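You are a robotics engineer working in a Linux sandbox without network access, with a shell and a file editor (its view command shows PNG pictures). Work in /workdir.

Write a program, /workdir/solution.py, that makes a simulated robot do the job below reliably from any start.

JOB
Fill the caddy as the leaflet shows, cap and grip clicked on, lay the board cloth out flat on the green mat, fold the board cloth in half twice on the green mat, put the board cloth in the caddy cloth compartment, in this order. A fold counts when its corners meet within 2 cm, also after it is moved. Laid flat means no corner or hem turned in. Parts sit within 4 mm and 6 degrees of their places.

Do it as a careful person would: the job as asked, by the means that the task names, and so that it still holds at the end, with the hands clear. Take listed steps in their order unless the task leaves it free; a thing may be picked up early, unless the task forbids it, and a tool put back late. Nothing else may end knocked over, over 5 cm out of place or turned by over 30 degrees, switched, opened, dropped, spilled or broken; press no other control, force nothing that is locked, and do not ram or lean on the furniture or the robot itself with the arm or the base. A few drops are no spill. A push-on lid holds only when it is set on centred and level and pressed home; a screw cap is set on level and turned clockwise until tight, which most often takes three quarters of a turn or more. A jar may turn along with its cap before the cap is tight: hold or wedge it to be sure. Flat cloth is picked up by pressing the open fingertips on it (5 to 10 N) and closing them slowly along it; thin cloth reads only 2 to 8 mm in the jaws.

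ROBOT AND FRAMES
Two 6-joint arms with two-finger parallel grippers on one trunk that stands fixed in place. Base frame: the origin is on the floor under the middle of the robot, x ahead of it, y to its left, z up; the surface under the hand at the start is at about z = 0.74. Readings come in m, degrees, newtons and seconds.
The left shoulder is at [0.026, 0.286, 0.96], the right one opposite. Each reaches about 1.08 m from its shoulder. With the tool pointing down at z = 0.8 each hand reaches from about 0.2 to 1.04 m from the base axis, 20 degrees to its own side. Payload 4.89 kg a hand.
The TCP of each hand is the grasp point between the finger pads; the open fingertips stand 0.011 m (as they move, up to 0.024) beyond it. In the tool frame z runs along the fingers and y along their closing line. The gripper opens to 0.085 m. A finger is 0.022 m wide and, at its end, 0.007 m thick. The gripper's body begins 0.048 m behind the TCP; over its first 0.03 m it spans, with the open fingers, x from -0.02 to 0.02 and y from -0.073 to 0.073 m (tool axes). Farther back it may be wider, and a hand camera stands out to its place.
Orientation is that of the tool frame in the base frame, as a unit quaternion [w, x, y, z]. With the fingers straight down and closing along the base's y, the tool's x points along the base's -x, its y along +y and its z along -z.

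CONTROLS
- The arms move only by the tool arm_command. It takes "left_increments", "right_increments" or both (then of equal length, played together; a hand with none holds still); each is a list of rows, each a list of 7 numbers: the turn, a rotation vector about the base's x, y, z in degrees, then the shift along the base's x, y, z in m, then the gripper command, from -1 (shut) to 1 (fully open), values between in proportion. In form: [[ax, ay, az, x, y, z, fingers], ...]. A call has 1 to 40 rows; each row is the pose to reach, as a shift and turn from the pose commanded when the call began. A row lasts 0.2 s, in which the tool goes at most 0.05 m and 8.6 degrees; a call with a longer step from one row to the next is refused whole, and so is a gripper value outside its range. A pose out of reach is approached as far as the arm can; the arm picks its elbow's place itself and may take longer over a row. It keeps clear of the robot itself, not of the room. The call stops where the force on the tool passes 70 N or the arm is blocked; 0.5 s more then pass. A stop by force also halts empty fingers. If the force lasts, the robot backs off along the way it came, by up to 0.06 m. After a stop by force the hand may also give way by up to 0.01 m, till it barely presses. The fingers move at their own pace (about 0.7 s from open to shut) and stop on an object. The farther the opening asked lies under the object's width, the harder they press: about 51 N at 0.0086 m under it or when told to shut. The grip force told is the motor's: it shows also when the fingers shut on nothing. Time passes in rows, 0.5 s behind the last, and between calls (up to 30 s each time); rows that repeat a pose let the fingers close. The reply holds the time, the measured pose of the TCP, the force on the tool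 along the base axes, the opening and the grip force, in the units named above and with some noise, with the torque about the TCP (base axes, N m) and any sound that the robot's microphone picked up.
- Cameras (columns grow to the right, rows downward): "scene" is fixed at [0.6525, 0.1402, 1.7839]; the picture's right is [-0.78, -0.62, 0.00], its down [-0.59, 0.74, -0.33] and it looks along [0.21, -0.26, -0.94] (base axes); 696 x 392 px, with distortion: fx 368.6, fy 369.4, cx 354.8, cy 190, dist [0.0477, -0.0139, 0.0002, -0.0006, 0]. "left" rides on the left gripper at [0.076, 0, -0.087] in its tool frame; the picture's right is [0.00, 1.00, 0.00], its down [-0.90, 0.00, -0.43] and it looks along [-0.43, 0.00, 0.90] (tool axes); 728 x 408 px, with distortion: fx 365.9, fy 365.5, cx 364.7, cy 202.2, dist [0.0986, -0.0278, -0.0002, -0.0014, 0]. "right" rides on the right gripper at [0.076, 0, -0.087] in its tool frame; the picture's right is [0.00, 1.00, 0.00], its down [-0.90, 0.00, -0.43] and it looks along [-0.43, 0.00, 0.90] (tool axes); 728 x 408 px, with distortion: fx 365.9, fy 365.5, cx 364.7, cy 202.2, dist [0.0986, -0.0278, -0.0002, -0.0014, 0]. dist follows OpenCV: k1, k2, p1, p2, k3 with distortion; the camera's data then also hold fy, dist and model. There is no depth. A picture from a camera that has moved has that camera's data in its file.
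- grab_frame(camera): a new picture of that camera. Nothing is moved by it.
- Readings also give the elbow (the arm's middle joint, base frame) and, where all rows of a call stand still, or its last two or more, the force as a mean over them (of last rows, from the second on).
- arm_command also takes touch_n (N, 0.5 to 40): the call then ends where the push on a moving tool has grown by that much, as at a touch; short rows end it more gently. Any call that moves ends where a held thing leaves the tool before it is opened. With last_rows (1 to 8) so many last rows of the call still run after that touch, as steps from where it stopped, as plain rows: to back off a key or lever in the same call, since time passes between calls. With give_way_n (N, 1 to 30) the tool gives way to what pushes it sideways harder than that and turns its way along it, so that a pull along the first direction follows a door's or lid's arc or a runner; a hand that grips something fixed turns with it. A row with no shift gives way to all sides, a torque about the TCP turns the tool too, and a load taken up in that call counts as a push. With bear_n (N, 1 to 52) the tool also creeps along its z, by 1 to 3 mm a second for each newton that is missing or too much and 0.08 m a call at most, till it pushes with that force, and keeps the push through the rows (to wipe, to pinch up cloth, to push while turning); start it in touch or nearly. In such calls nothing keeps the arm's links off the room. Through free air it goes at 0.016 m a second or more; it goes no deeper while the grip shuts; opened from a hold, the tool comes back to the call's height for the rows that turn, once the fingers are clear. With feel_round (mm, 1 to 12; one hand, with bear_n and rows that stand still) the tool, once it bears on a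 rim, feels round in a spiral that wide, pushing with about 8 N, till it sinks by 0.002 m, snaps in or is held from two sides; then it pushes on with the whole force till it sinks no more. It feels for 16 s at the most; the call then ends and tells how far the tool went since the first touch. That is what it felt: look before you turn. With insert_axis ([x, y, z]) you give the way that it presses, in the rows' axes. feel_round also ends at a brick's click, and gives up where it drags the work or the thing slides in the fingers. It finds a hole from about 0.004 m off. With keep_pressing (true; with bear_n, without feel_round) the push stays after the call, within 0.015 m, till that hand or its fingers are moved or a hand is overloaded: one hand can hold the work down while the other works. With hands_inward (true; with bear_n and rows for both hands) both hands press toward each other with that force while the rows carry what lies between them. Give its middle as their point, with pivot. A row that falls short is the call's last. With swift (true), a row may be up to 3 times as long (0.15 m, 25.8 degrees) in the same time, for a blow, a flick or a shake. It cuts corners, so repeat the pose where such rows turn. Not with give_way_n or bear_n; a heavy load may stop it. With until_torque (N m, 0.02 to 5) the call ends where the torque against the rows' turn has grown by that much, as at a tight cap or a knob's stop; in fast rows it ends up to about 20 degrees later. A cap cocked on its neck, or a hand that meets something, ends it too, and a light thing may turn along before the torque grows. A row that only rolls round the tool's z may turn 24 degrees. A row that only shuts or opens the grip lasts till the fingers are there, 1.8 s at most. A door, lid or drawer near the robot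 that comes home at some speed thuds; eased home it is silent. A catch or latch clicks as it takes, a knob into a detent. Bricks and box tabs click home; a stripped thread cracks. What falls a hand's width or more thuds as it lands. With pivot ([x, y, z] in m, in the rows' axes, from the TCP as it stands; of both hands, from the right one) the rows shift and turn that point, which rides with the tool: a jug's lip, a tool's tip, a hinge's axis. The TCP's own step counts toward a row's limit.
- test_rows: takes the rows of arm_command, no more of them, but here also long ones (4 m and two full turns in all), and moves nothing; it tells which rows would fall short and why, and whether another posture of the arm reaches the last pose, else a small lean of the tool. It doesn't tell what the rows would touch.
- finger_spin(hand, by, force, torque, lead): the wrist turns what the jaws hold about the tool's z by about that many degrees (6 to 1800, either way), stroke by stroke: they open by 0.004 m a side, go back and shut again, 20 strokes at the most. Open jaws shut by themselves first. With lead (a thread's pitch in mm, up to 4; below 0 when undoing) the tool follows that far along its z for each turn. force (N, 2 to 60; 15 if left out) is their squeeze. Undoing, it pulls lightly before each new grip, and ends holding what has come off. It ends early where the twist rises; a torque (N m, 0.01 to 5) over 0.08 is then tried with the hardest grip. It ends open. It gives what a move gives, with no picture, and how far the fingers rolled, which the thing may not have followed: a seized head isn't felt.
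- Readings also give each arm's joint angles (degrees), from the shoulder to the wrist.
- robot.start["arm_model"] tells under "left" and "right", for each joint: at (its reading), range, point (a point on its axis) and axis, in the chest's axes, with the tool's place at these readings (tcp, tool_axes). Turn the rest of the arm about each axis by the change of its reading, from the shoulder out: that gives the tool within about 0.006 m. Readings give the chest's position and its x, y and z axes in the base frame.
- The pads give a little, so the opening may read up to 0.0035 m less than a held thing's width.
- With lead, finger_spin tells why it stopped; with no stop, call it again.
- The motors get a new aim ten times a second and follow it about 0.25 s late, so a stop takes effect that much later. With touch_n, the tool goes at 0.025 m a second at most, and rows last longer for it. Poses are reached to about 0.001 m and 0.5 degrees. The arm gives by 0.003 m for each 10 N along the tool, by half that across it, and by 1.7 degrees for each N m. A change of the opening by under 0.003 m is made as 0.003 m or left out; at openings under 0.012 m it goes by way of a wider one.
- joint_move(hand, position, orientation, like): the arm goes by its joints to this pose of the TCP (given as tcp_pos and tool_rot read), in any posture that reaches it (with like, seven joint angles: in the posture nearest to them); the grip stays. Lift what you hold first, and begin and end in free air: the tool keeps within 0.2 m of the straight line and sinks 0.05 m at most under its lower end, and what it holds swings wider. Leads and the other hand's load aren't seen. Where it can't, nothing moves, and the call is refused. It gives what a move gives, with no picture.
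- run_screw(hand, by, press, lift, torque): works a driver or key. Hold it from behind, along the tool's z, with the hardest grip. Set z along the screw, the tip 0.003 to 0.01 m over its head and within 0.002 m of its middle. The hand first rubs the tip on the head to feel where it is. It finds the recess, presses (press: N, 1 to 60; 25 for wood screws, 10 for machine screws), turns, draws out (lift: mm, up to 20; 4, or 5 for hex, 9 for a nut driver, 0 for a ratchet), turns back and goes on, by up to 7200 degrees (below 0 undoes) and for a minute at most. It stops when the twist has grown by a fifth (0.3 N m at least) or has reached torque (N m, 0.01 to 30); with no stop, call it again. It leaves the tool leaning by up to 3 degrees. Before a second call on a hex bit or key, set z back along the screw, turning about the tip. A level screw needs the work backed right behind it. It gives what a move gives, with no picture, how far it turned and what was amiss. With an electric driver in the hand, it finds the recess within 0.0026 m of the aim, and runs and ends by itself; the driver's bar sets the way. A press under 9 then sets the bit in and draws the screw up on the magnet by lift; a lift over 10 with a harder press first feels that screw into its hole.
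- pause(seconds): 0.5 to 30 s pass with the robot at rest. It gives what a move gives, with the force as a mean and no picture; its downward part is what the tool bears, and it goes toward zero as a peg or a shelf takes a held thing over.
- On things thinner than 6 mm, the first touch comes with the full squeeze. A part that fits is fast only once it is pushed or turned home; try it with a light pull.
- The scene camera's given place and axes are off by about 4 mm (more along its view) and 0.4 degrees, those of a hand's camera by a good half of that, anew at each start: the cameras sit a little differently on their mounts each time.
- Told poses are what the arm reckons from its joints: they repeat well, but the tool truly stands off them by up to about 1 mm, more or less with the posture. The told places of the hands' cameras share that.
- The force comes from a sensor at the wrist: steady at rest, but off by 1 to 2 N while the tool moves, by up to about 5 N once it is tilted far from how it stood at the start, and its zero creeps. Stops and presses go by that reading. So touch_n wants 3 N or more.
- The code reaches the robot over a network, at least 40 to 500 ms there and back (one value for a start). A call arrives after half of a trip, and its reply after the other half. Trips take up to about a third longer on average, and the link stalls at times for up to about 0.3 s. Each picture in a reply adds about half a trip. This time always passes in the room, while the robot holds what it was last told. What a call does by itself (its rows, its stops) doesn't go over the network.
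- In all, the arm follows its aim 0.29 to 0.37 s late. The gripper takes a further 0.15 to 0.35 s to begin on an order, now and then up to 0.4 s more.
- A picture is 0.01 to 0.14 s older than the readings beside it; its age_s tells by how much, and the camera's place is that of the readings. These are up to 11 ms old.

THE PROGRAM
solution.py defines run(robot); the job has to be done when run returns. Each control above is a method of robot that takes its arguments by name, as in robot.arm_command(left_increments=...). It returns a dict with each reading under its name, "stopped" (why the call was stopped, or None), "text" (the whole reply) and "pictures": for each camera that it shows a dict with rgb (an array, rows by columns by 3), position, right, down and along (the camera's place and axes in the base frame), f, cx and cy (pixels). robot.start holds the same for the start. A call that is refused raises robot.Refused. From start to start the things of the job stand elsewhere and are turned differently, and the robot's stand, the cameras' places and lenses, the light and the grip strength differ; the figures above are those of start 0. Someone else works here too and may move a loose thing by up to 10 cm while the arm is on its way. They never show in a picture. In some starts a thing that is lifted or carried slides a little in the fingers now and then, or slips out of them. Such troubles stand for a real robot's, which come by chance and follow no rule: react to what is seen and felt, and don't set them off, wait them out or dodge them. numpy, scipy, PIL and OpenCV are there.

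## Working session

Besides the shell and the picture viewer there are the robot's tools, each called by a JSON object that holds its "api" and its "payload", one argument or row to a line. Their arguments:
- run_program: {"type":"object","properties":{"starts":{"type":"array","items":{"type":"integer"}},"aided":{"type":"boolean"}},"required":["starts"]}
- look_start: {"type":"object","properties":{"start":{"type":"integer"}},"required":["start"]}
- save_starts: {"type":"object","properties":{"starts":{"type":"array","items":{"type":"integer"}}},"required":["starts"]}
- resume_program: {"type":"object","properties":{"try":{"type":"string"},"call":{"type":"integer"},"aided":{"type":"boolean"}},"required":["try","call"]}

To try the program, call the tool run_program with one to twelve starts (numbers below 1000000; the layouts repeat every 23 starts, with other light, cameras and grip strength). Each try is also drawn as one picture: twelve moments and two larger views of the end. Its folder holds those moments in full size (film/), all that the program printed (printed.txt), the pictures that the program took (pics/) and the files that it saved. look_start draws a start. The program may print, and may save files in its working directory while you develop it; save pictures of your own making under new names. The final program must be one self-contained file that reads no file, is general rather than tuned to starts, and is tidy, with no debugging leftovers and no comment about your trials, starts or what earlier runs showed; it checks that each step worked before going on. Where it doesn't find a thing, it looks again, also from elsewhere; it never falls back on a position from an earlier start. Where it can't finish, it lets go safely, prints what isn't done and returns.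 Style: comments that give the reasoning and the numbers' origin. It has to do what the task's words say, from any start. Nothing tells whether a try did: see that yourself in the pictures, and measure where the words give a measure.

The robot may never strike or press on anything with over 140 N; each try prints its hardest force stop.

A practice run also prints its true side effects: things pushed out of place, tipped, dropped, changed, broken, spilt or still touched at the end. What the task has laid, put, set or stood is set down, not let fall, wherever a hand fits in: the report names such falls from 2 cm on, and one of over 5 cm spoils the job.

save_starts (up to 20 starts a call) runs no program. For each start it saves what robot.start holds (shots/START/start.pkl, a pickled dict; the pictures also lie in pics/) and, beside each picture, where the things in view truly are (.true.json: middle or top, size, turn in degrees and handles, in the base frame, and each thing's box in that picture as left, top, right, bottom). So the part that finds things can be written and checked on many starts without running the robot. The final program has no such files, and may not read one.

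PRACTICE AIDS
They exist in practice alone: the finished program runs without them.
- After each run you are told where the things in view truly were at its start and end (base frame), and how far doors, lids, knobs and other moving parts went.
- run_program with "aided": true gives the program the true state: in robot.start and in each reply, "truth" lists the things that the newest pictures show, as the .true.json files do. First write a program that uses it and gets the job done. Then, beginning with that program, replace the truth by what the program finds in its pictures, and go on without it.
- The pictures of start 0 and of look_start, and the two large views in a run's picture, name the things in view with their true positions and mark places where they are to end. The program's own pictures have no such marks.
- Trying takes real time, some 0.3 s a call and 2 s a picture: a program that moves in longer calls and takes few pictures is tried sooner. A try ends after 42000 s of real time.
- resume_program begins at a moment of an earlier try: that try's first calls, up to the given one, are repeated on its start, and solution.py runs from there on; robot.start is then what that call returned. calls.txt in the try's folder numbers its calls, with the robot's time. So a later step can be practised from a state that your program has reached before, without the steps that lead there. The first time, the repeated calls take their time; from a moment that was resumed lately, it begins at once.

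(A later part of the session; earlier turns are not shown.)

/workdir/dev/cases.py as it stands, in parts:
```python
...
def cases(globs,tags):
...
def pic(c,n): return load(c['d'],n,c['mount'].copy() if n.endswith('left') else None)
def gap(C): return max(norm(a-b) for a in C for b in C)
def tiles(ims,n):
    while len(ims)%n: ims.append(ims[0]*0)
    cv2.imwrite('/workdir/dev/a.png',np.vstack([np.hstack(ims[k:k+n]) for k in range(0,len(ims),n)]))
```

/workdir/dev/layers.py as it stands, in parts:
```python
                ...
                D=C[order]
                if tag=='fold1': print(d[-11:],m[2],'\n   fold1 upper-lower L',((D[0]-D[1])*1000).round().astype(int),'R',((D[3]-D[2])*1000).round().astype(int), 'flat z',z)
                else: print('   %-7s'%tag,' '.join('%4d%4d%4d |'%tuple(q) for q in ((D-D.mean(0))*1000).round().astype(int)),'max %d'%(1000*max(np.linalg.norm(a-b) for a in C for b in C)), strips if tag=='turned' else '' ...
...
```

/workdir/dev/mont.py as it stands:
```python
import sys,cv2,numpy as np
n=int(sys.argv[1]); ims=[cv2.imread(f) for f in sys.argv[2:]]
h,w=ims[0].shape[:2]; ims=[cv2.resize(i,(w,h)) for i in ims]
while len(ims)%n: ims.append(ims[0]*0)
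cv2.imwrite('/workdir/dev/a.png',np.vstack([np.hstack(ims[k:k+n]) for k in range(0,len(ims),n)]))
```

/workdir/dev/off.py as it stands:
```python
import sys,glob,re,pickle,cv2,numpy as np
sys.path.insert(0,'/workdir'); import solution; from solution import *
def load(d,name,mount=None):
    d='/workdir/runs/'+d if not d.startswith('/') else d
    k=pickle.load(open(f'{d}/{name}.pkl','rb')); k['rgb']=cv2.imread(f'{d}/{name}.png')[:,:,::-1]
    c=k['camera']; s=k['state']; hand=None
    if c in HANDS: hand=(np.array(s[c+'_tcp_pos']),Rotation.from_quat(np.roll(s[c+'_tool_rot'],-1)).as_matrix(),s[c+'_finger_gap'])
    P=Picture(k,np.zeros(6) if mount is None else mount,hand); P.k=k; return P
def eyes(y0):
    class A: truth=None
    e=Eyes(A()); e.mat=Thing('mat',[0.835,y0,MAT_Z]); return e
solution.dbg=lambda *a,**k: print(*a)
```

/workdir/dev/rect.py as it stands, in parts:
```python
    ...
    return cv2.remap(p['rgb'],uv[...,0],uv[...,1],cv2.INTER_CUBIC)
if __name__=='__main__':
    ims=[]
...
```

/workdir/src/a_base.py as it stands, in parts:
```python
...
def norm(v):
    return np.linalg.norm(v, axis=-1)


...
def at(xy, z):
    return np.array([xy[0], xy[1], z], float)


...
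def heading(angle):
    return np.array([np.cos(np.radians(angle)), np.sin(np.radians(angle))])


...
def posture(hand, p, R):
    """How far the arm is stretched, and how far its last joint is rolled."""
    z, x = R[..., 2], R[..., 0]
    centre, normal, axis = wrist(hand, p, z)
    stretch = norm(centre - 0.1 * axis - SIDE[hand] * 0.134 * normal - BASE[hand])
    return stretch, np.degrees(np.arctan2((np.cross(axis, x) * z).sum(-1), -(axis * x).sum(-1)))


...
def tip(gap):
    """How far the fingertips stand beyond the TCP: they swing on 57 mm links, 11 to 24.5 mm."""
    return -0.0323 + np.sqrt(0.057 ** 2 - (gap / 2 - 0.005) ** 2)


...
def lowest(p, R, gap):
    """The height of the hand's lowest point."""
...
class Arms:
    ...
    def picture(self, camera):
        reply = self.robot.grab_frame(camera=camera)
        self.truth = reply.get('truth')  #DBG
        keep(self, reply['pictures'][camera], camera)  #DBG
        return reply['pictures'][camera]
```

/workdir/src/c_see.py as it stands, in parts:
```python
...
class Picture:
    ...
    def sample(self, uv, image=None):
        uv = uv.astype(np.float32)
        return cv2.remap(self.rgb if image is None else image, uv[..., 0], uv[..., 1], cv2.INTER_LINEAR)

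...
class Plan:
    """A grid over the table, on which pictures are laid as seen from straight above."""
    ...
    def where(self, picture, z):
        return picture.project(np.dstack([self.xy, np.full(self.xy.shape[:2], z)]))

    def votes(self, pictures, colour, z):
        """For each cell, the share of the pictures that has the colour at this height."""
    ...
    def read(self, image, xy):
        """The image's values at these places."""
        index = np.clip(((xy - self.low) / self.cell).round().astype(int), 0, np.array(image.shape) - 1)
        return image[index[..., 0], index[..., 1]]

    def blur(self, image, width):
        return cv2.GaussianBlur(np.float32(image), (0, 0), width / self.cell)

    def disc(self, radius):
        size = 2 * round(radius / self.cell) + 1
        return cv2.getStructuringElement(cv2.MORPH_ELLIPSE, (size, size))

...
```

View /workdir/dev/a.png

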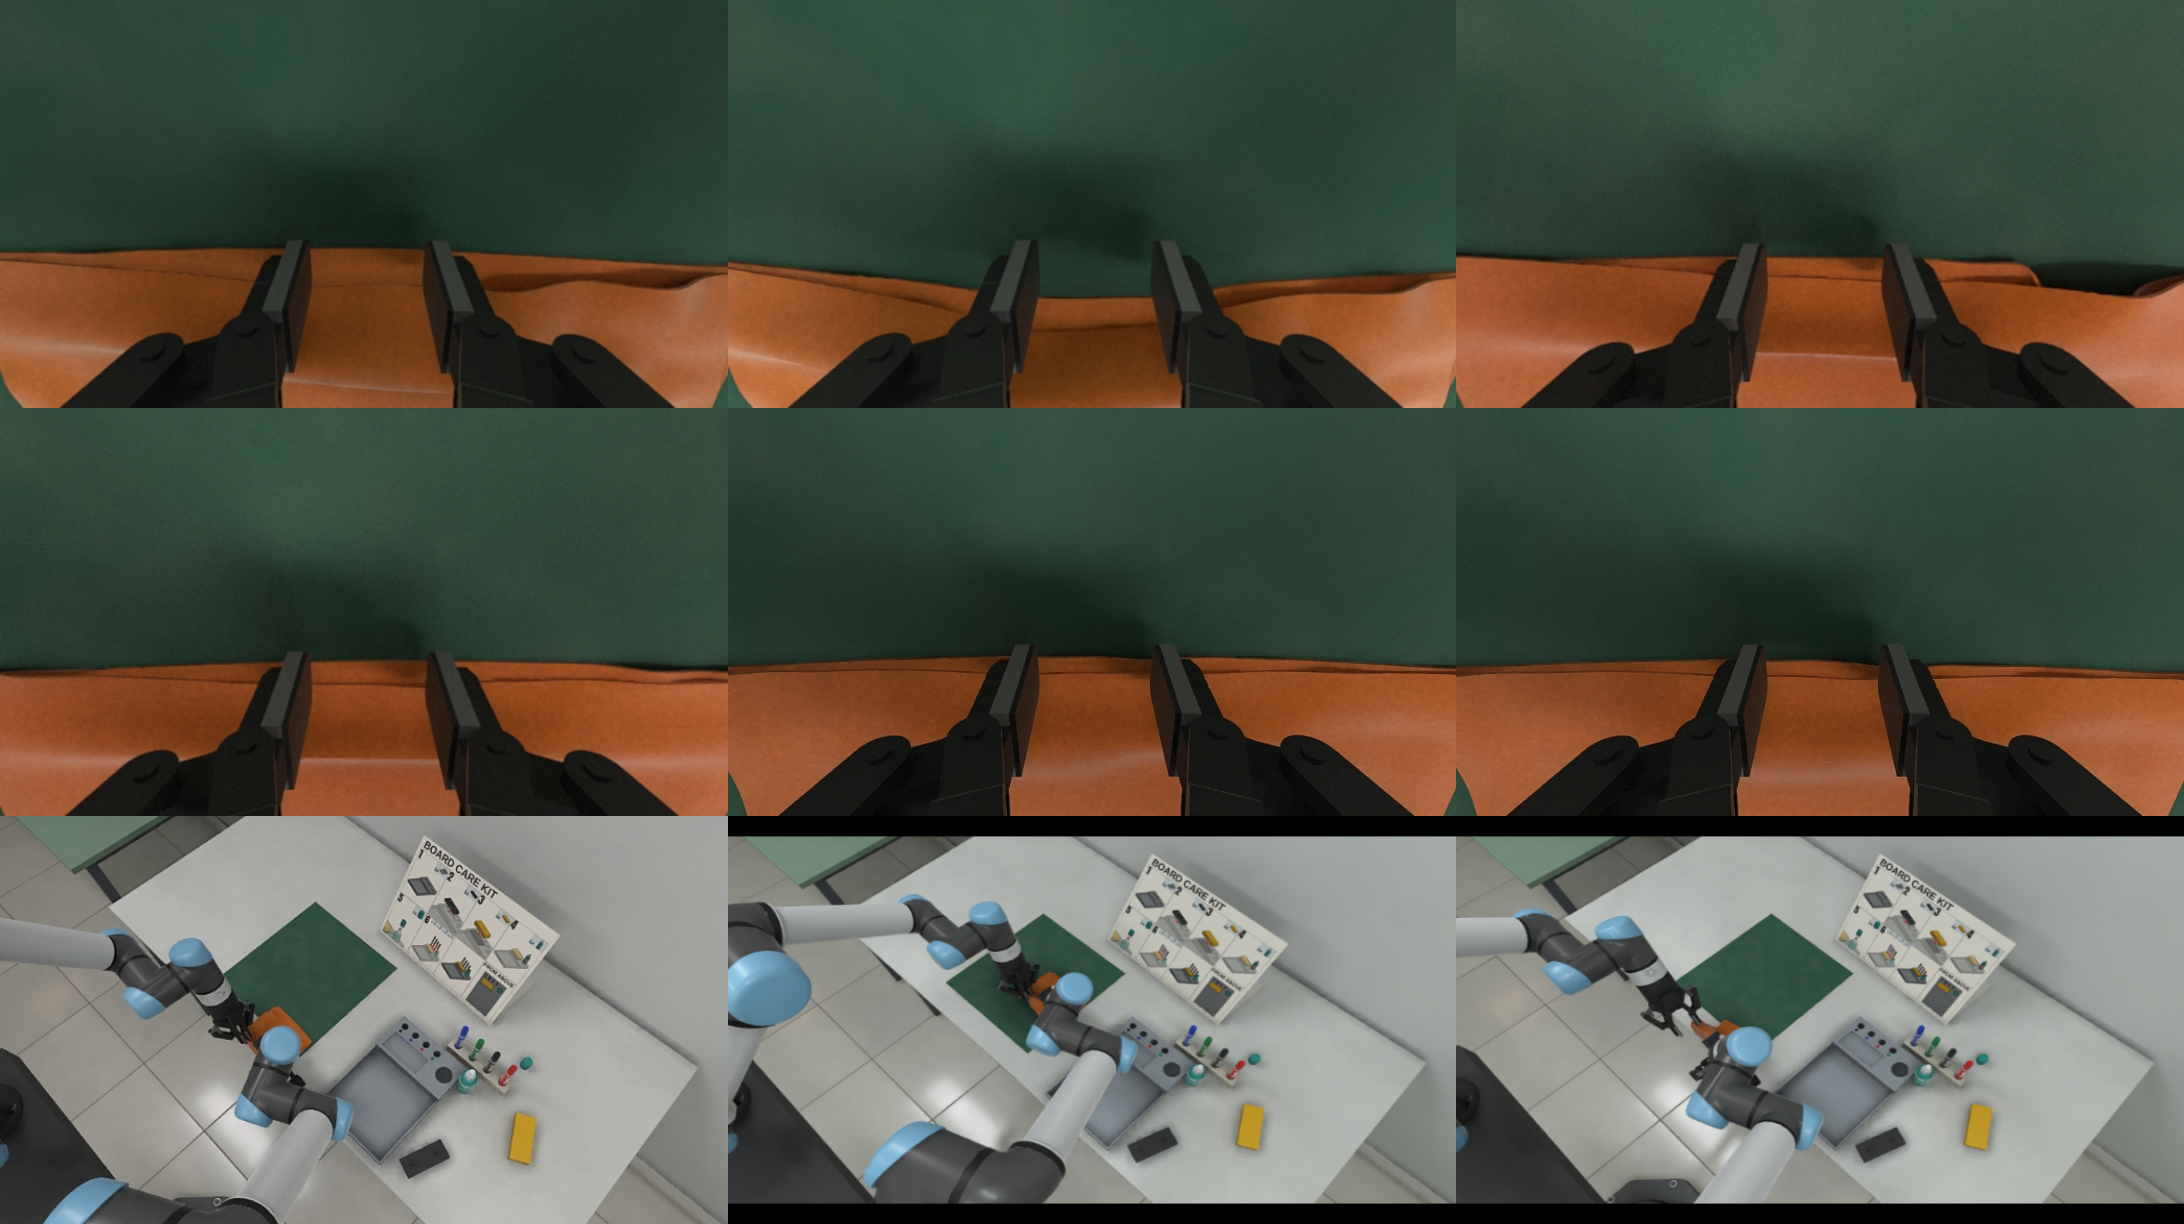

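```bash
cd /workdir && tail -6 runs/079_start3/calls.txt | cut -c1-900; tail -4 runs/079_start7/calls.txt | cut -c1-600; cd dev; python3 - <<'E'
from off import *
for d,n in (('079_start3','v038_scene'),):
    k=pickle.load(open(f'/workdir/runs/{d}/{n}.pkl','rb')); s=k['state']; print(s)
    for h in HANDS:
        p=np.array(s[h+'_tcp_pos']); R=Rotation.from_quat(np.roll(s[h+'_tool_rot'],-1)).as_matrix()
        print(h,posture(h,p,R),posture(h,p-0.12*R[:,2],R),p+tip(0)*R[:,2],lowest(p,R,0),lowest(p,R,0.04))
E
```

```text
183 475.6 s arm_command
184 475.8 s grab_frame
185 478.2 s arm_command
186 479.7 s arm_command
187 481.1 s arm_command
188 482.3 s arm_command
344 943.9 s arm_command
345 945.6 s arm_command
346 947.1 s arm_command
347 951.9 s arm_command
{'time': 475.6, 'left_tcp_pos': [0.5872, 0.1783, 0.7705], 'left_tool_rot': [0.106, 0.692, 0.7, -0.142], 'left_force': [1.0, -4.1, 2.4], 'left_wrist_torque': [0.05, -0.02, -0.01], 'left_finger_gap': 0.0068, 'left_grasp_force': 33.5, 'left_joint angles': [2.5, 31.4, 0.0, 113.8, 143.1, 69.7, -87.2], 'left_elbow': [0.2811, 0.4031, 1.3231], 'right_tcp_pos': [0.5877, 0.0729, 0.7708], 'right_tool_rot': [0.11, -0.693, 0.699, 0.137], 'right_force': [0.7, 3.4, 3.8], 'right_wrist_torque': [0.01, -0.1, -0.02], 'right_finger_gap': 0.0036, 'right_grasp_force': 44.0, 'right_joint angles': [25.9, 43.4, 0.0, 93.0, 143.5, 71.1, -62.4], 'right_elbow': [0.3189, -0.286, 1.2689], "left joints allow a turn about the tool's z of": [80.0, -260.0], "right joints allow a turn about the tool's z of": [230.0, -110.0]}
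left (np.float64(0.4472650236305804), np.float64(-87.15178770785643)) (np.float64(0.4676236487286133), np.float64(-91.81222189991689)) [0.586  0.1698 0.7476] 0.7433988951070404 0.7440342772552516
right (np.float64(0.5628735196335035), np.float64(62.39250648860355)) (np.float64(0.5588106858090075), np.float64(66.04461734994707)) [0.5868 0.0813 0.7478] 0.7437766265435437 0.7446739536858212
```

```bash
cd /workdir && ls runs/079_start7/film | tail -2; cat runs/079_start3/printed.txt | tail -5; python3 - <<'E'
import cv2,numpy as np,glob
o=[]
for s in (3,7):
    im=cv2.imread(f'/workdir/runs/079_start{s}/film.png'); print(im.shape); h=im.shape[0]; o.append(im[int(h*0.6):])
cv2.imwrite('/workdir/dev/a.png',np.vstack(o))
E
```

```text
10_896s.png
11_952s.png
FLAT 269
FOLD1 [0.004 0.01 ]
FOLD2 [0.015] 363
RELAID [0.021] 453
TROUBLE the right hand was stopped on its way
(1000, 1280, 3)
(1000, 1280, 3)
```

View /workdir/dev/a.png

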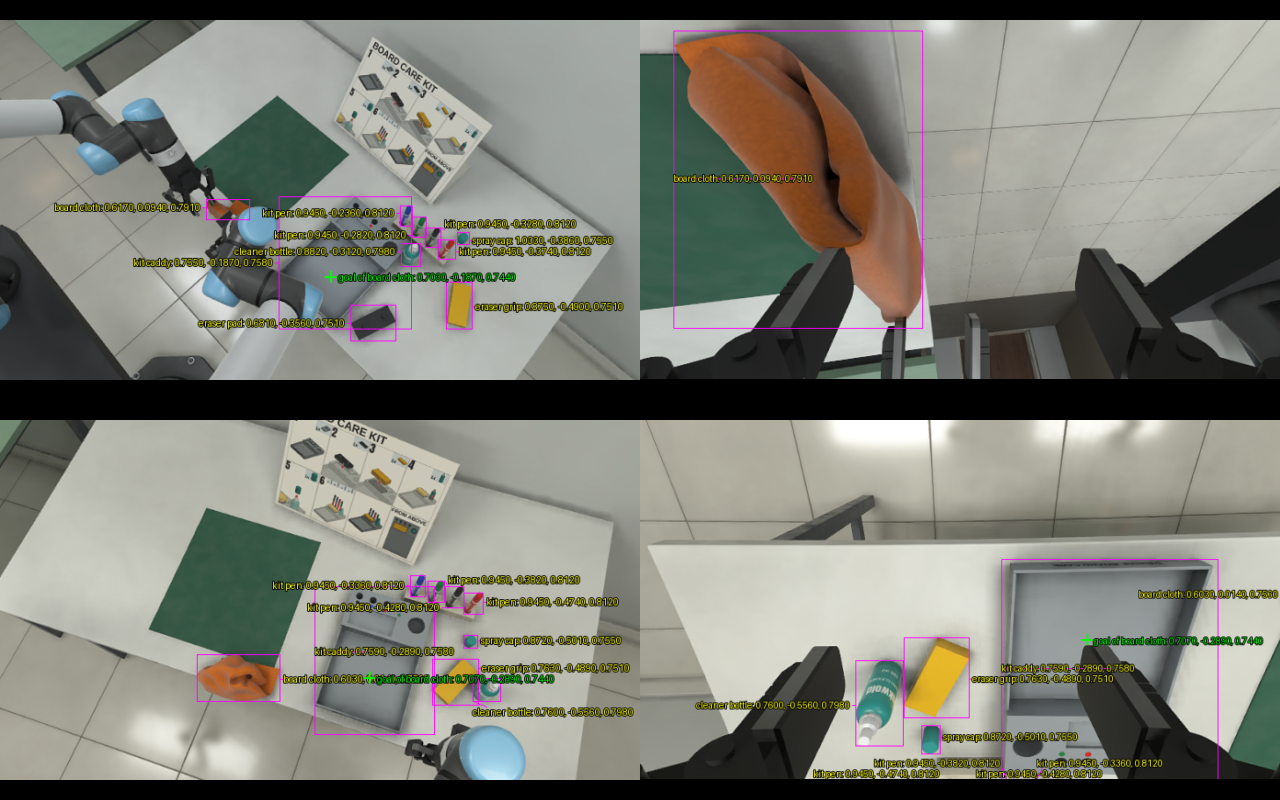

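```bash
cd /workdir/dev && cat > k5.py <<'E'
from cases import *
def top_corner(picture, near, z, show=None, T=0.012):
    plan = Plan(near - 0.085, near + 0.025, 0.0005)
    rgb = picture.sample(plan.where(picture, z))
    light = np.log(np.maximum(plan.blur(rgb[..., 0] - 0.5 * rgb[..., 2], 0.0006), 0.05))
    scores = []
    for axis in (0, 1):
        drop = np.roll(light, 2, axis) - np.roll(light, -2, axis)
        sharp = drop - np.maximum(np.maximum(np.roll(drop, 5, axis), np.roll(drop, -5, axis)), 0)
        peak = drop > 0.8 * np.maximum(np.roll(drop, 2, axis), np.roll(drop, -2, axis))
        edge = np.float32(np.clip(sharp / T, -1, 1) * peak)
        rays = []
        for angle in range(-30, 31, 3):
            kernel = np.zeros((101, 101), np.float32)
            end = 50 - 50 * heading(90 - 90 * axis + angle)
            cv2.line(kernel, (50, 50), np.round(end[::-1]).astype(int).tolist(), 1)
            rays.append(cv2.filter2D(edge, -1, kernel / kernel.sum()))
        scores.append(np.max(rays, 0))
        if show is not None: show.append(edge)
    score = np.minimum(*scores) * (plan.xy > near - 0.055).all(-1)
    if show is not None: show += [score, rgb, plan]
    good = score > min(0.6, 0.85 * score.max())
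    xy = plan.xy[good]
    xy = xy[norm(xy - xy[xy.sum(1).argmin()]) < 0.003]
    return xy.mean(0), plan.read(score, xy).max()
def extremes(picture, near, z):
    plan = Plan(near - 0.06, near + 0.03, 0.0005)
    m = cv2.morphologyEx(np.uint8(plan.votes([picture], 'orange', z) > 0.5), cv2.MORPH_OPEN, plan.disc(0.0005))
    xy = plan.xy[m > 0]
    return xy[(xy @ heading(np.array([20, 45, 70]))).argmax(0)]
if __name__=='__main__':
  cs=[c for c in cases(sys.argv[1].split(','),sys.argv[2].split(',')) if len(c['views'])>=2]
  print(len(cs)); a,b=int(sys.argv[3]),int(sys.argv[4])
  ims=[]
  for c in cs[a:b]:
    C=c['C']; z=C[:,2].min()+0.003; near=c['quad'][2]; Ts=[]; Es=[]; sc=[]
    for n in [c['top'],c['views'][0]]:
        P=pic(c,n); sh=[]; t,s=top_corner(P,near,z,sh); plan=sh[-1]; Ts.append(t); Es.append(P.eye); sc.append(s)
        im=np.clip((sh[3]/np.percentile(sh[3][...,0],97))**2*250,0,255)[::-1,::-1,::-1].astype(np.uint8).copy()
        px=lambda q:(int(len(im[0])-1-(q[1]-plan.low[1])/plan.cell),int(len(im)-1-(q[0]-plan.low[0])/plan.cell))
        for q in C:
            e=P.eye; cv2.circle(im,px(e+(q-e)*(z-e[2])/(q[2]-e[2])),1,(255,255,0),-1)
        cv2.circle(im,px(t),5,(0,255,255),1)
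        cv2.putText(im,'%s %s %d %.2f'%(c['d'][-11:].replace('_start',':').strip('/'),c['tag'][:3],1000*gap(C),s),(3,212),0,0.45,(255,255,255),1)
        ims.append(im)
        if len(sys.argv)>5: ims.append(np.clip(np.dstack(sh[:3])*255,0,255)[::-1,::-1].astype(np.uint8))
    X=extremes(P,near,z)
    k=[(e[:2]-t)/(e[2]-z) for e,t in zip(Es,Ts)]; h=(Ts[0]-Ts[1])@(k[1]-k[0])/norm(k[1]-k[0])**2; T=at(Ts[1]+h*k[1],z+h)
    j=norm(C-T).argmin()
    print(c['d'][-11:],c['tag'][:3],c['t'],'true %2d 2D %2d'%(1000*gap(C),1000*gap(C[:,:2])),'| est 2D %2d h %2d'%(1000*max(gap(np.vstack([X,T[:2]])),0),1000*(h+0.003)),'err',((T-C[j])*1000).round().astype(int),'ztrue',((C[:,2]-C[:,2].min())*1000).round().astype(int),np.round(sc,2))
  tiles(ims,8)
E
python3 k5.py 077,079 FOLD2,STOWED,RELAID 0 40
```

```text
33
077_start28 FOL 612 true 37 2D 37 | est 2D 42 h 38 err [-37  32  25] ztrue [ 1  0  7 13] [0.96 0.76]
077_start28 STO 700 true 33 2D 32 | est 2D 53 h -119 err [ -23  -14 -122] ztrue [2 0 2 6] [0.63 0.96]
077_start29 FOL 675 true 13 2D 11 | est 2D  6 h -18 err [  1  -1 -20] ztrue [10  0  2  6] [0.64 0.86]
077_start29 STO 765 true 25 2D 25 | est 2D 57 h 13 err [-24  24   5] ztrue [9 0 2 7] [1.   0.66]
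077_start35 FOL 622 true 18 2D 18 | est 2D 41 h 46 err [-29  13  38] ztrue [0 0 2 8] [0.9  0.75]
077_start35 STO 711 true 62 2D 60 | est 2D  2 h  8 err [-2 -5 -8] ztrue [ 1  0 17 24] [1.   0.72]
077_start35 FOL 1184 true  9 2D  9 | est 2D 41 h 38 err [-38  16  33] ztrue [1 2 6 0] [0.66 0.65]
077_start35 STO 1268 true 34 2D 34 | est 2D 43 h 10 err [-35  15   6] ztrue [1 4 4 0] [0.64 0.69]
077_start39 FOL 785 true 25 2D 25 | est 2D 37 h 38 err [-35   9  39] ztrue [0 0 2 7] [0.63 0.77]
077_start39 STO 877 true 18 2D 18 | est 2D 25 h 17 err [-17 -14  17] ztrue [4 0 0 4] [0.67 0.66]
077_start42 FOL 784 true 10 2D  9 | est 2D 56 h -15 err [-49   5 -15] ztrue [6 0 2 5] [0.6 0.8]
077_start42 STO 886 true 13 2D  5 | est 2D  4 h 13 err [1 0 2] ztrue [12  0  2 11] [1.  0.9]
077_start43 FOL 837 true 12 2D  6 | est 2D 44 h 36 err [-37   9  25] ztrue [11  2  0 10] [0.66 0.77]
077_start43 STO 926 true 19 2D 13 | est 2D 14 h 32 err [-14   0  18] ztrue [14  3  0 14] [1.   0.61]
079_start10 FOL 703 true 24 2D 15 | est 2D 21 h  3 err [-12   0   4] ztrue [20  0  1  3] [0.64 0.8 ]
079_start10 REL 794 true 56 2D 53 | est 2D 47 h -1 err [  1   1 -20] ztrue [18  0  0  2] [0.63 0.72]
079_start12 FOL 544 true 11 2D 11 | est 2D 25 h 55 err [-16  -6  50] ztrue [0 0 5 3] [0.94 0.6 ]
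079_start12 REL 636 true 10 2D  9 | est 2D  8 h  2 err [ 2  1 -3] ztrue [1 0 6 2] [0.67 1.  ]
079_start12 REL 727 true 56 2D 52 | est 2D 27 h 74 err [ 12 -26  53] ztrue [ 1  0 21  0] [0.98 0.6 ]
/079_start2 FOL 525 true 10 2D 10 | est 2D 10 h  1 err [ 3 -1 -4] ztrue [3 2 0 5] [0.95 0.94]
/079_start2 REL 598 true 31 2D 31 | est 2D 30 h -2 err [ 2  0 -2] ztrue [4 2 0 0] [0.93 0.98]
/079_start3 FOL 363 true 15 2D 12 | est 2D 10 h 10 err [1 1 0] ztrue [11  0  2 15] [1.   0.63]
/079_start3 REL 453 true 21 2D 17 | est 2D 28 h -19 err [-17   4 -20] ztrue [14  0  2 13] [0.69 0.67]
/079_start5 FOL 536 true 18 2D 13 | est 2D 18 h -7 err [  6 -13  -8] ztrue [15  0  2 15] [0.63 0.88]
/079_start5 REL 614 true 31 2D 27 | est 2D 38 h 28 err [16 -3 11] ztrue [ 2  0  4 17] [0.94 0.61]
/079_start6 FOL 609 true 17 2D 14 | est 2D 32 h 75 err [-16 -17  62] ztrue [ 0  0  0 14] [0.76 0.61]
/079_start6 REL 706 true 34 2D 33 | est 2D 33 h -20 err [ -6  -5 -30] ztrue [1 2 0 9] [0.64 0.72]
/079_start7 FOL 304 true 11 2D 11 | est 2D 10 h  1 err [ 6 -2 -5] ztrue [6 0 0 2] [0.75 0.9 ]
/079_start7 REL 396 true 21 2D 20 | est 2D 19 h  2 err [ 1  2 -4] ztrue [6 0 1 3] [0.95 0.93]
/079_start7 REL 484 true 35 2D 35 | est 2D 36 h 17 err [ 2  4 15] ztrue [3 0 2 3] [1.   0.91]
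/079_start7 FOL 915 true 14 2D 14 | est 2D 16 h  5 err [ 1 -2  0] ztrue [6 5 2 0] [0.73 0.9 ]
/079_start9 FOL 595 true 26 2D 26 | est 2D 46 h 23 err [-31   6  23] ztrue [6 1 0 4] [0.65 0.61]
/079_start9 REL 690 true 16 2D 15 | est 2D 39 h 48 err [ 15 -26  43] ztrue [5 0 0 4] [0.94 0.62]Traceback (most recent call last):
  File "/workdir/dev/k5.py", line 51, in <module>
    tiles(ims,8)
    ~~~~~^^^^^^^
  File "/workdir/dev/cases.py", line 26, in tiles
    cv2.imwrite('/workdir/dev/a.png',np.vstack([np.hstack(ims[k:k+n]) for k in range(0,len(ims),n)]))
                                     ~~~~~~~~~^^^^^^^^^^^^^^^^^^^^^^^^^^^^^^^^^^^^^^^^^^^^^^^^^^^^^^
    return _nx.concatenate(arrs, 0, dtype=dtype, casting=casting)
           ~~~~~~~~~~~~~~~^^^^^^^^^^^^^^^^^^^^^^^^^^^^^^^^^^^^^^^
ValueError: all the input array dimensions except for the concatenation axis must match exactly, but along dimension 1, the array at index 0 has size 1760 and the array at index 2 has size 1766
```

```bash
cd /workdir/dev && sed -i 's/near + 0.025, 0.0005/near + 0.0249, 0.0005/; s/T=0.012/T=0.04/' k5.py && python3 k5.py 077,079 FOLD2,STOWED,RELAID 2 14 1 | cut -c1-150
```

```text
33
077_start29 FOL 675 true 13 2D 11 | est 2D  6 h  0 err [ 2  4 -2] ztrue [10  0  2  6] [0.9  0.86]
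077_start29 STO 765 true 25 2D 25 | est 2D 25 h  6 err [-1  0 -2] ztrue [9 0 2 7] [0.97 1.  ]
077_start35 FOL 622 true 18 2D 18 | est 2D 41 h 46 err [-29  13  38] ztrue [0 0 2 8] [0.9  0.74]
077_start35 STO 711 true 62 2D 60 | est 2D  2 h  8 err [-2 -5 -8] ztrue [ 1  0 17 24] [0.99 0.71]
077_start35 FOL 1184 true  9 2D  9 | est 2D 39 h 50 err [-35  19  45] ztrue [1 2 6 0] [0.95 0.66]
077_start35 STO 1268 true 34 2D 34 | est 2D 16 h  7 err [-4 -2  4] ztrue [1 4 4 0] [0.67 0.97]
077_start39 FOL 785 true 25 2D 25 | est 2D 36 h 41 err [-34   9  42] ztrue [0 0 2 7] [1.   0.68]
077_start39 STO 877 true 18 2D 18 | est 2D 14 h 23 err [ 2  3 20] ztrue [4 0 0 4] [1.   0.99]
077_start42 FOL 784 true 10 2D  9 | est 2D 42 h 52 err [-31  13  48] ztrue [6 0 2 5] [0.7 0.8]
077_start42 STO 886 true 13 2D  5 | est 2D  4 h 13 err [1 0 2] ztrue [12  0  2 11] [1.  0.9]
077_start43 FOL 837 true 12 2D  6 | est 2D 41 h 56 err [-31  14  46] ztrue [11  2  0 10] [0.8  0.76]
077_start43 STO 926 true 19 2D 13 | est 2D 13 h 11 err [ 0 -4 -3] ztrue [14  3  0 14] [1.   0.92]
```

View /workdir/dev/a.png

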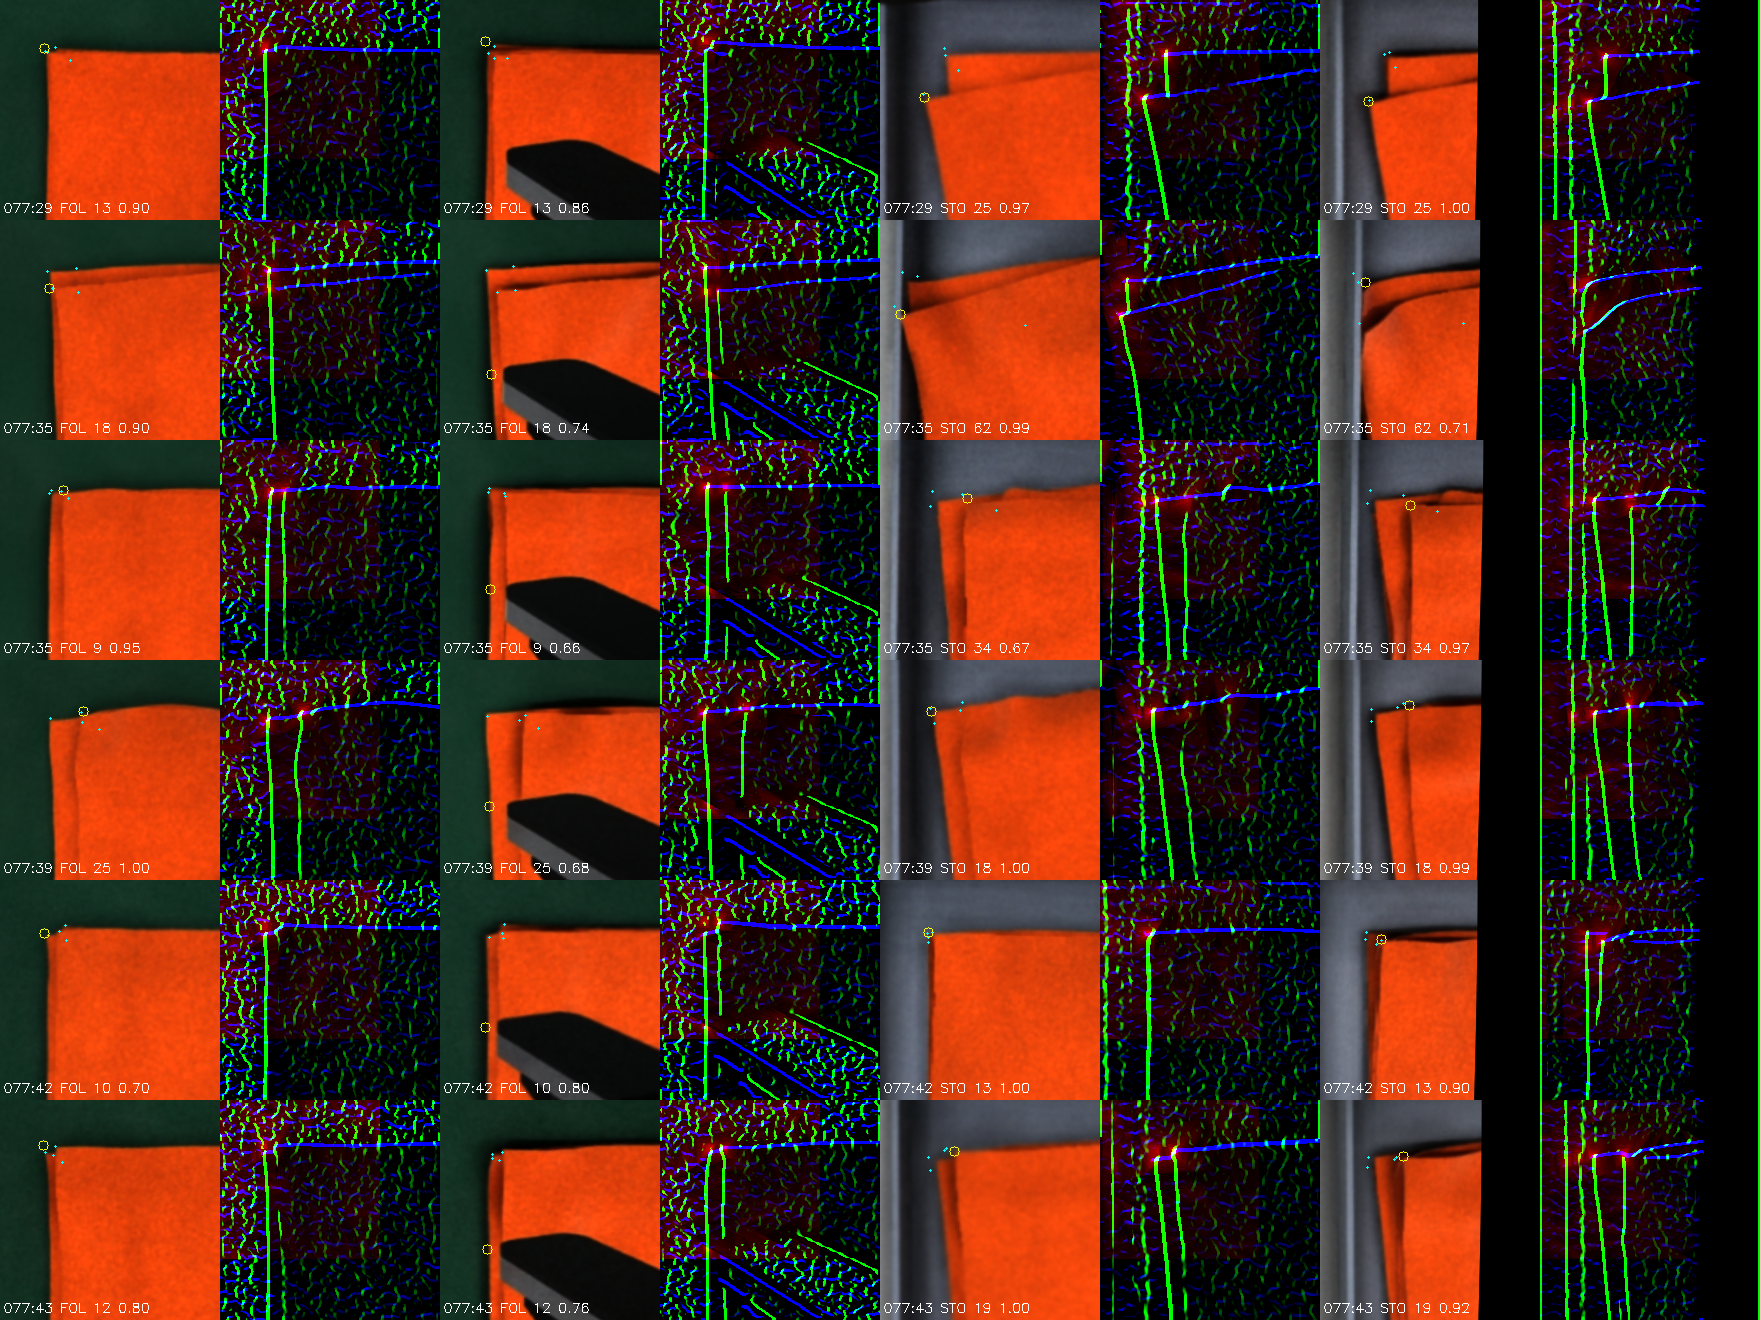

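```bash
cd /workdir && for r in 069 070 072 073 074; do d=$(ls -d runs/${r}_start* | head -1); echo "#### $r"; grep -n -i "strip\|offset\|lip" $d/solution.py | grep -v "clip\|lipped\|slip\|flip" | cut -c1-190 | head -12; done; for r in 069 070 072 073 074 076; do python3 dev/layers.py $r | grep -E "fold1|FOLD2|fold2|turned" | sed 's/ flat z.*//; s/^   turned.*max [0-9]* //' | tr '\n' ' ' | sed 's/   fold1 upper-lower/\n'$r'/g' | cut -c1-170; done
```

```text
#### 069
96:    offset = np.arcsin(np.minimum(0.134 / np.hypot(d[..., 0], d[..., 1]), 1))
97:    swing = np.arctan2(d[..., 1], d[..., 0]) - SIDE[hand] * offset
570:        offset = (weight * t).sum(1) / weight.sum(1)
573:            found &= border(colour, *self.sample(uv[:, None] + normal[:, None] * (offset[:, None] + [-6, 2])[..., None]).swapaxes(0, 1))
574:        return local, normal, np.where(found, offset, np.nan), shown.sum() / clear.sum()
604:        slopes, offsets, views = [], [], []
609:                local, normal, offset = (np.concatenate([f[k] for f in found]) for k in range(3))
614:                offsets.append(offset)
616:        if not offsets:
618:        J, r = np.vstack(slopes), np.concatenate(offsets)
663:        return cv2.getStructuringElement(cv2.MORPH_ELLIPSE, (size, size))
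1308:                dbg('SLIPPED', name, self.arms.last['time'], self.arms.pos(RIGHT), loud=True)  #DBG
#### 070
96:    offset = np.arcsin(np.minimum(0.134 / np.hypot(d[..., 0], d[..., 1]), 1))
97:    swing = np.arctan2(d[..., 1], d[..., 0]) - SIDE[hand] * offset
570:        offset = (weight * t).sum(1) / weight.sum(1)
573:            found &= border(colour, *self.sample(uv[:, None] + normal[:, None] * (offset[:, None] + [-6, 2])[..., None]).swapaxes(0, 1))
574:        return local, normal, np.where(found, offset, np.nan), shown.sum() / clear.sum()
604:        slopes, offsets, views = [], [], []
609:                local, normal, offset = (np.concatenate([f[k] for f in found]) for k in range(3))
614:                offsets.append(offset)
616:        if not offsets:
618:        J, r = np.vstack(slopes), np.concatenate(offsets)
663:        return cv2.getStructuringElement(cv2.MORPH_ELLIPSE, (size, size))
1308:                dbg('SLIPPED', name, self.arms.last['time'], self.arms.pos(RIGHT), loud=True)  #DBG
#### 072
96:    offset = np.arcsin(np.minimum(0.134 / np.hypot(d[..., 0], d[..., 1]), 1))
97:    swing = np.arctan2(d[..., 1], d[..., 0]) - SIDE[hand] * offset
570:        offset = (weight * t).sum(1) / weight.sum(1)
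573:            found &= border(colour, *self.sample(uv[:, None] + normal[:, None] * (offset[:, None] + [-6, 2])[..., None]).swapaxes(0, 1))
574:        return local, normal, np.where(found, offset, np.nan), shown.sum() / clear.sum()
604:        slopes, offsets, views = [], [], []
609:                local, normal, offset = (np.concatenate([f[k] for f in found]) for k in range(3))
614:                offsets.append(offset)
616:        if not offsets:
618:        J, r = np.vstack(slopes), np.concatenate(offsets)
663:        return cv2.getStructuringElement(cv2.MORPH_ELLIPSE, (size, size))
1308:                dbg('SLIPPED', name, self.arms.last['time'], self.arms.pos(RIGHT), loud=True)  #DBG
#### 073
96:    offset = np.arcsin(np.minimum(0.134 / np.hypot(d[..., 0], d[..., 1]), 1))
97:    swing = np.arctan2(d[..., 1], d[..., 0]) - SIDE[hand] * offset
570:        offset = (weight * t).sum(1) / weight.sum(1)
573:            found &= border(colour, *self.sample(uv[:, None] + normal[:, None] * (offset[:, None] + [-6, 2])[..., None]).swapaxes(0, 1))
574:        return local, normal, np.where(found, offset, np.nan), shown.sum() / clear.sum()
604:        slopes, offsets, views = [], [], []
609:                local, normal, offset = (np.concatenate([f[k] for f in found]) for k in range(3))
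614:                offsets.append(offset)
616:        if not offsets:
618:        J, r = np.vstack(slopes), np.concatenate(offsets)
663:        return cv2.getStructuringElement(cv2.MORPH_ELLIPSE, (size, size))
1308:                dbg('SLIPPED', name, self.arms.last['time'], self.arms.pos(RIGHT), loud=True)  #DBG
#### 074
96:    offset = np.arcsin(np.minimum(0.134 / np.hypot(d[..., 0], d[..., 1]), 1))
97:    swing = np.arctan2(d[..., 1], d[..., 0]) - SIDE[hand] * offset
570:        offset = (weight * t).sum(1) / weight.sum(1)
573:            found &= border(colour, *self.sample(uv[:, None] + normal[:, None] * (offset[:, None] + [-6, 2])[..., None]).swapaxes(0, 1))
574:        return local, normal, np.where(found, offset, np.nan), shown.sum() / clear.sum()
604:        slopes, offsets, views = [], [], []
609:                local, normal, offset = (np.concatenate([f[k] for f in found]) for k in range(3))
614:                offsets.append(offset)
616:        if not offsets:
618:        J, r = np.vstack(slopes), np.concatenate(offsets)
663:        return cv2.getStructuringElement(cv2.MORPH_ELLIPSE, (size, size))
1308:                dbg('SLIPPED', name, self.arms.last['time'], self.arms.pos(RIGHT), loud=True)  #DBG

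073 L [6 3 4] R [-2  4  1] 
073 L [2 4 3] R [2 2 0] 
073 L [-2  5  1] R [1 3 0] 
073 L [-2  2  1] R [-1 -1  1] 
073 L [-19  11  -4] R [ 1 13 11] 
073 L [-5  7  1] R [3 8 9] 
073 L [-3  3  1] R [2 0 1] 
073 L [ 4 -4  2] R [-4 -2  1] 
073 L [-2  6  1] R [2 3 0] 
073 L [-2  4  1] R [2 3 0] 
073 L [ 2 -4  2] R [-6 -2  1] 
073 L [ 2 -3  1] R [-3 -3  1] 
073 L [0 6 5] R [3 4 3] 
073 L [0 4 4] R [0 2 3] 

074 L [-2  5  1] R [ 1 10  0] []    fold2     -5   0  -1 |    4  -2  -1 |    5   4   0 |   -5  -3   4 | max 12  
074 L [-2  1  7] R [-1 -1  4] []    fold2     -5   0  -3 |    1  -1  -2 |    3   5   0 |    2  -5   5 | max 11  
074 L [-3  6  0] R [-4  7 12] []    fold2     15  40  -1 |  -21 -36   0 |  -11 -32  -3 |   18  28   5 | max 84  
074 L [1 3 1] R [ 3 -3  2] []    fold2     -7   3  -4 |    6  -3  -4 |    5  -3   7 |   -2   4   3 | max 17  
074 L [ 5 -2  2] R [-1 -3  2] []    fold2     -3   2  -7 |    1   2  -5 |    0   0   5 |    1  -3   6 | max 14  
074 L [-1 -2  2] R [-3 -2  5] []    fold2     -2  -2  -4 |    3   0  -2 |    0   3   0 |    0   1   6 | max 10  
074 L [-1 -2  4] R [-7 -1 12] []    fold2     -3  -2  -6 |    3   1  -4 |    2   3  -1 |   -2  -2  10 | max 16  
074 L [5 0 1] R [ 3 -2 12] []    fold2     -2  -2  -6 |    4  -2  -4 |    1   5   0 |   -4  -1  10 | max 16  
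074 L [-3  7 -1] R [-2 10  7] []    fold2      7 -12  -3 |    5   3  -5 |    4   8   2 |  -15   2   8 | max 28  

076 L [-2  6  1] R [0 3 2] [12, 20]    FOLD2     -9   5   1 |  -16  11   1 |   13  -4  -2 |   10 -11   0 | max 34  
076 L [-2  4  0] R [4 6 5] [10, 31]    FOLD2     -4  -2  -3 |    3  -2  -3 |    3   4  -2 |   -3  -1   6 | max 11  
076 L [-2  4  3] R [0 5 3] 
076 L [ 32 -16   8] R [  1 -14   2] 
076 L [ 8 -6  4] R [-2 -6  0] 
076 L [1 3 2] R [-2  5 19] [10, 18]    FOLD2      0  -7  -6 |    2   8  -6 |   -1   3  -4 |   -3  -4  18 | max 26  
076 L [ 2 -3  0] R [1 1 0] 
076 L [0 1 1] R [2 6 0] [16]    FOLD2     -4  -5  -1 |    3  -3   0 |    0  12   0 |    3  -6   3 | max 18  
076 L [26 28 -2] R [10  9  5] [12, 26]    FOLD2      5  -7  -3 |   -8 -12  -1 |    8  12  -2 |   -6   8   7 | max 28  
076 L [-4  4  7] R [ 3  4 11] [12, 19]    FOLD2     -3  -2  -5 |    1  -2  -4 |    3   3  -3 |    0   0  11 | max 16  
076 L [ 6 -2  6] R [-4 -2  4] [9, 29]    FOLD2    -11   1  -5 |    3  -5   0 |    7   3  -1 |    3   1   6 | max 18  
```

```bash
cd /workdir && for d in runs/05[5-9]_* runs/06[0-7]_*; do if grep -q "handle" $d/solution.py; then echo "## $d"; cut -c1-200 $d/printed.txt | head -20; ls $d | head -30 | tr '\n' ' '; fi; done; grep -l "'handle'" runs/0[1-5]*/solution.py
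```

```text
runs/037_start9/solution.py
```

```bash
cd /workdir && cut -c1-220 runs/037_start9/printed.txt | head -20; ls runs/037_start9; python3 dev/mont.py 2 runs/037_start9/*handle*.png runs/037_start9/*dragged*.png runs/037_start9/*over*.png runs/037_start9/*faces*.png
```

```text
   fold2 area 0.0242 open 0.28 top 0.758 sides [0.016 0.006 0.012 0.007]
0.668 0.015500000000000007
0.008
  cloth handle [[0.825, 0.093, 0.744], [0.825, 0.086, 0.743], [0.814, 0.092, 0.743], [0.804, 0.089, 0.748]] 0.26 0.768 sides [0.022 0.007 0.013 0.012]
  cloth dragged [[0.742, 0.073, 0.744], [0.741, 0.067, 0.743], [0.73, 0.074, 0.743], [0.694, 0.081, 0.748]] 0.28 0.774 sides [0.049 0.006 0.013 0.037]
  cloth over [[0.742, 0.073, 0.744], [0.741, 0.067, 0.743], [0.73, 0.074, 0.743], [0.694, 0.081, 0.748]] 0.28 0.774 sides [0.049 0.006 0.013 0.037]
0.0016 0.0024 [-0.25  2.77  2.14] [-2.74 -2.63  1.18]
  cloth faces [[0.742, 0.073, 0.744], [0.741, 0.067, 0.743], [0.73, 0.074, 0.743], [0.695, 0.083, 0.746]] 0.27 0.767 sides [0.048 0.006 0.013 0.036]
  cloth None [[0.707, 0.027, 0.743], [0.698, 0.022, 0.743], [0.671, 0.07, 0.769], [0.687, 0.076, 0.797]] 0.09 0.929 sides [0.076 0.01  0.061 0.033]
[0.  2.4 2.4] [-1.2 -1.8  1.1]
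   stowed area 0.0227 open 0.24 top 0.787 sides [0.039 0.011 0.091 0.064]
[[0.802, -0.282, 0.745], [0.793, -0.289, 0.745], [0.717, -0.239, 0.745], [0.78, -0.25, 0.745]] spread 0.095
calls.txt
film.png
printed.txt
solution.py
t_00_fold2.png
t_05_stowed.png
v_00_fold2.pkl
v_00_fold2.png
v_01_handle.pkl
v_01_handle.png
v_02_dragged.pkl
v_02_dragged.png
v_03_over.pkl
v_03_over.png
v_04_faces.pkl
v_04_faces.png
v_05_stowed.pkl
v_05_stowed.png
```

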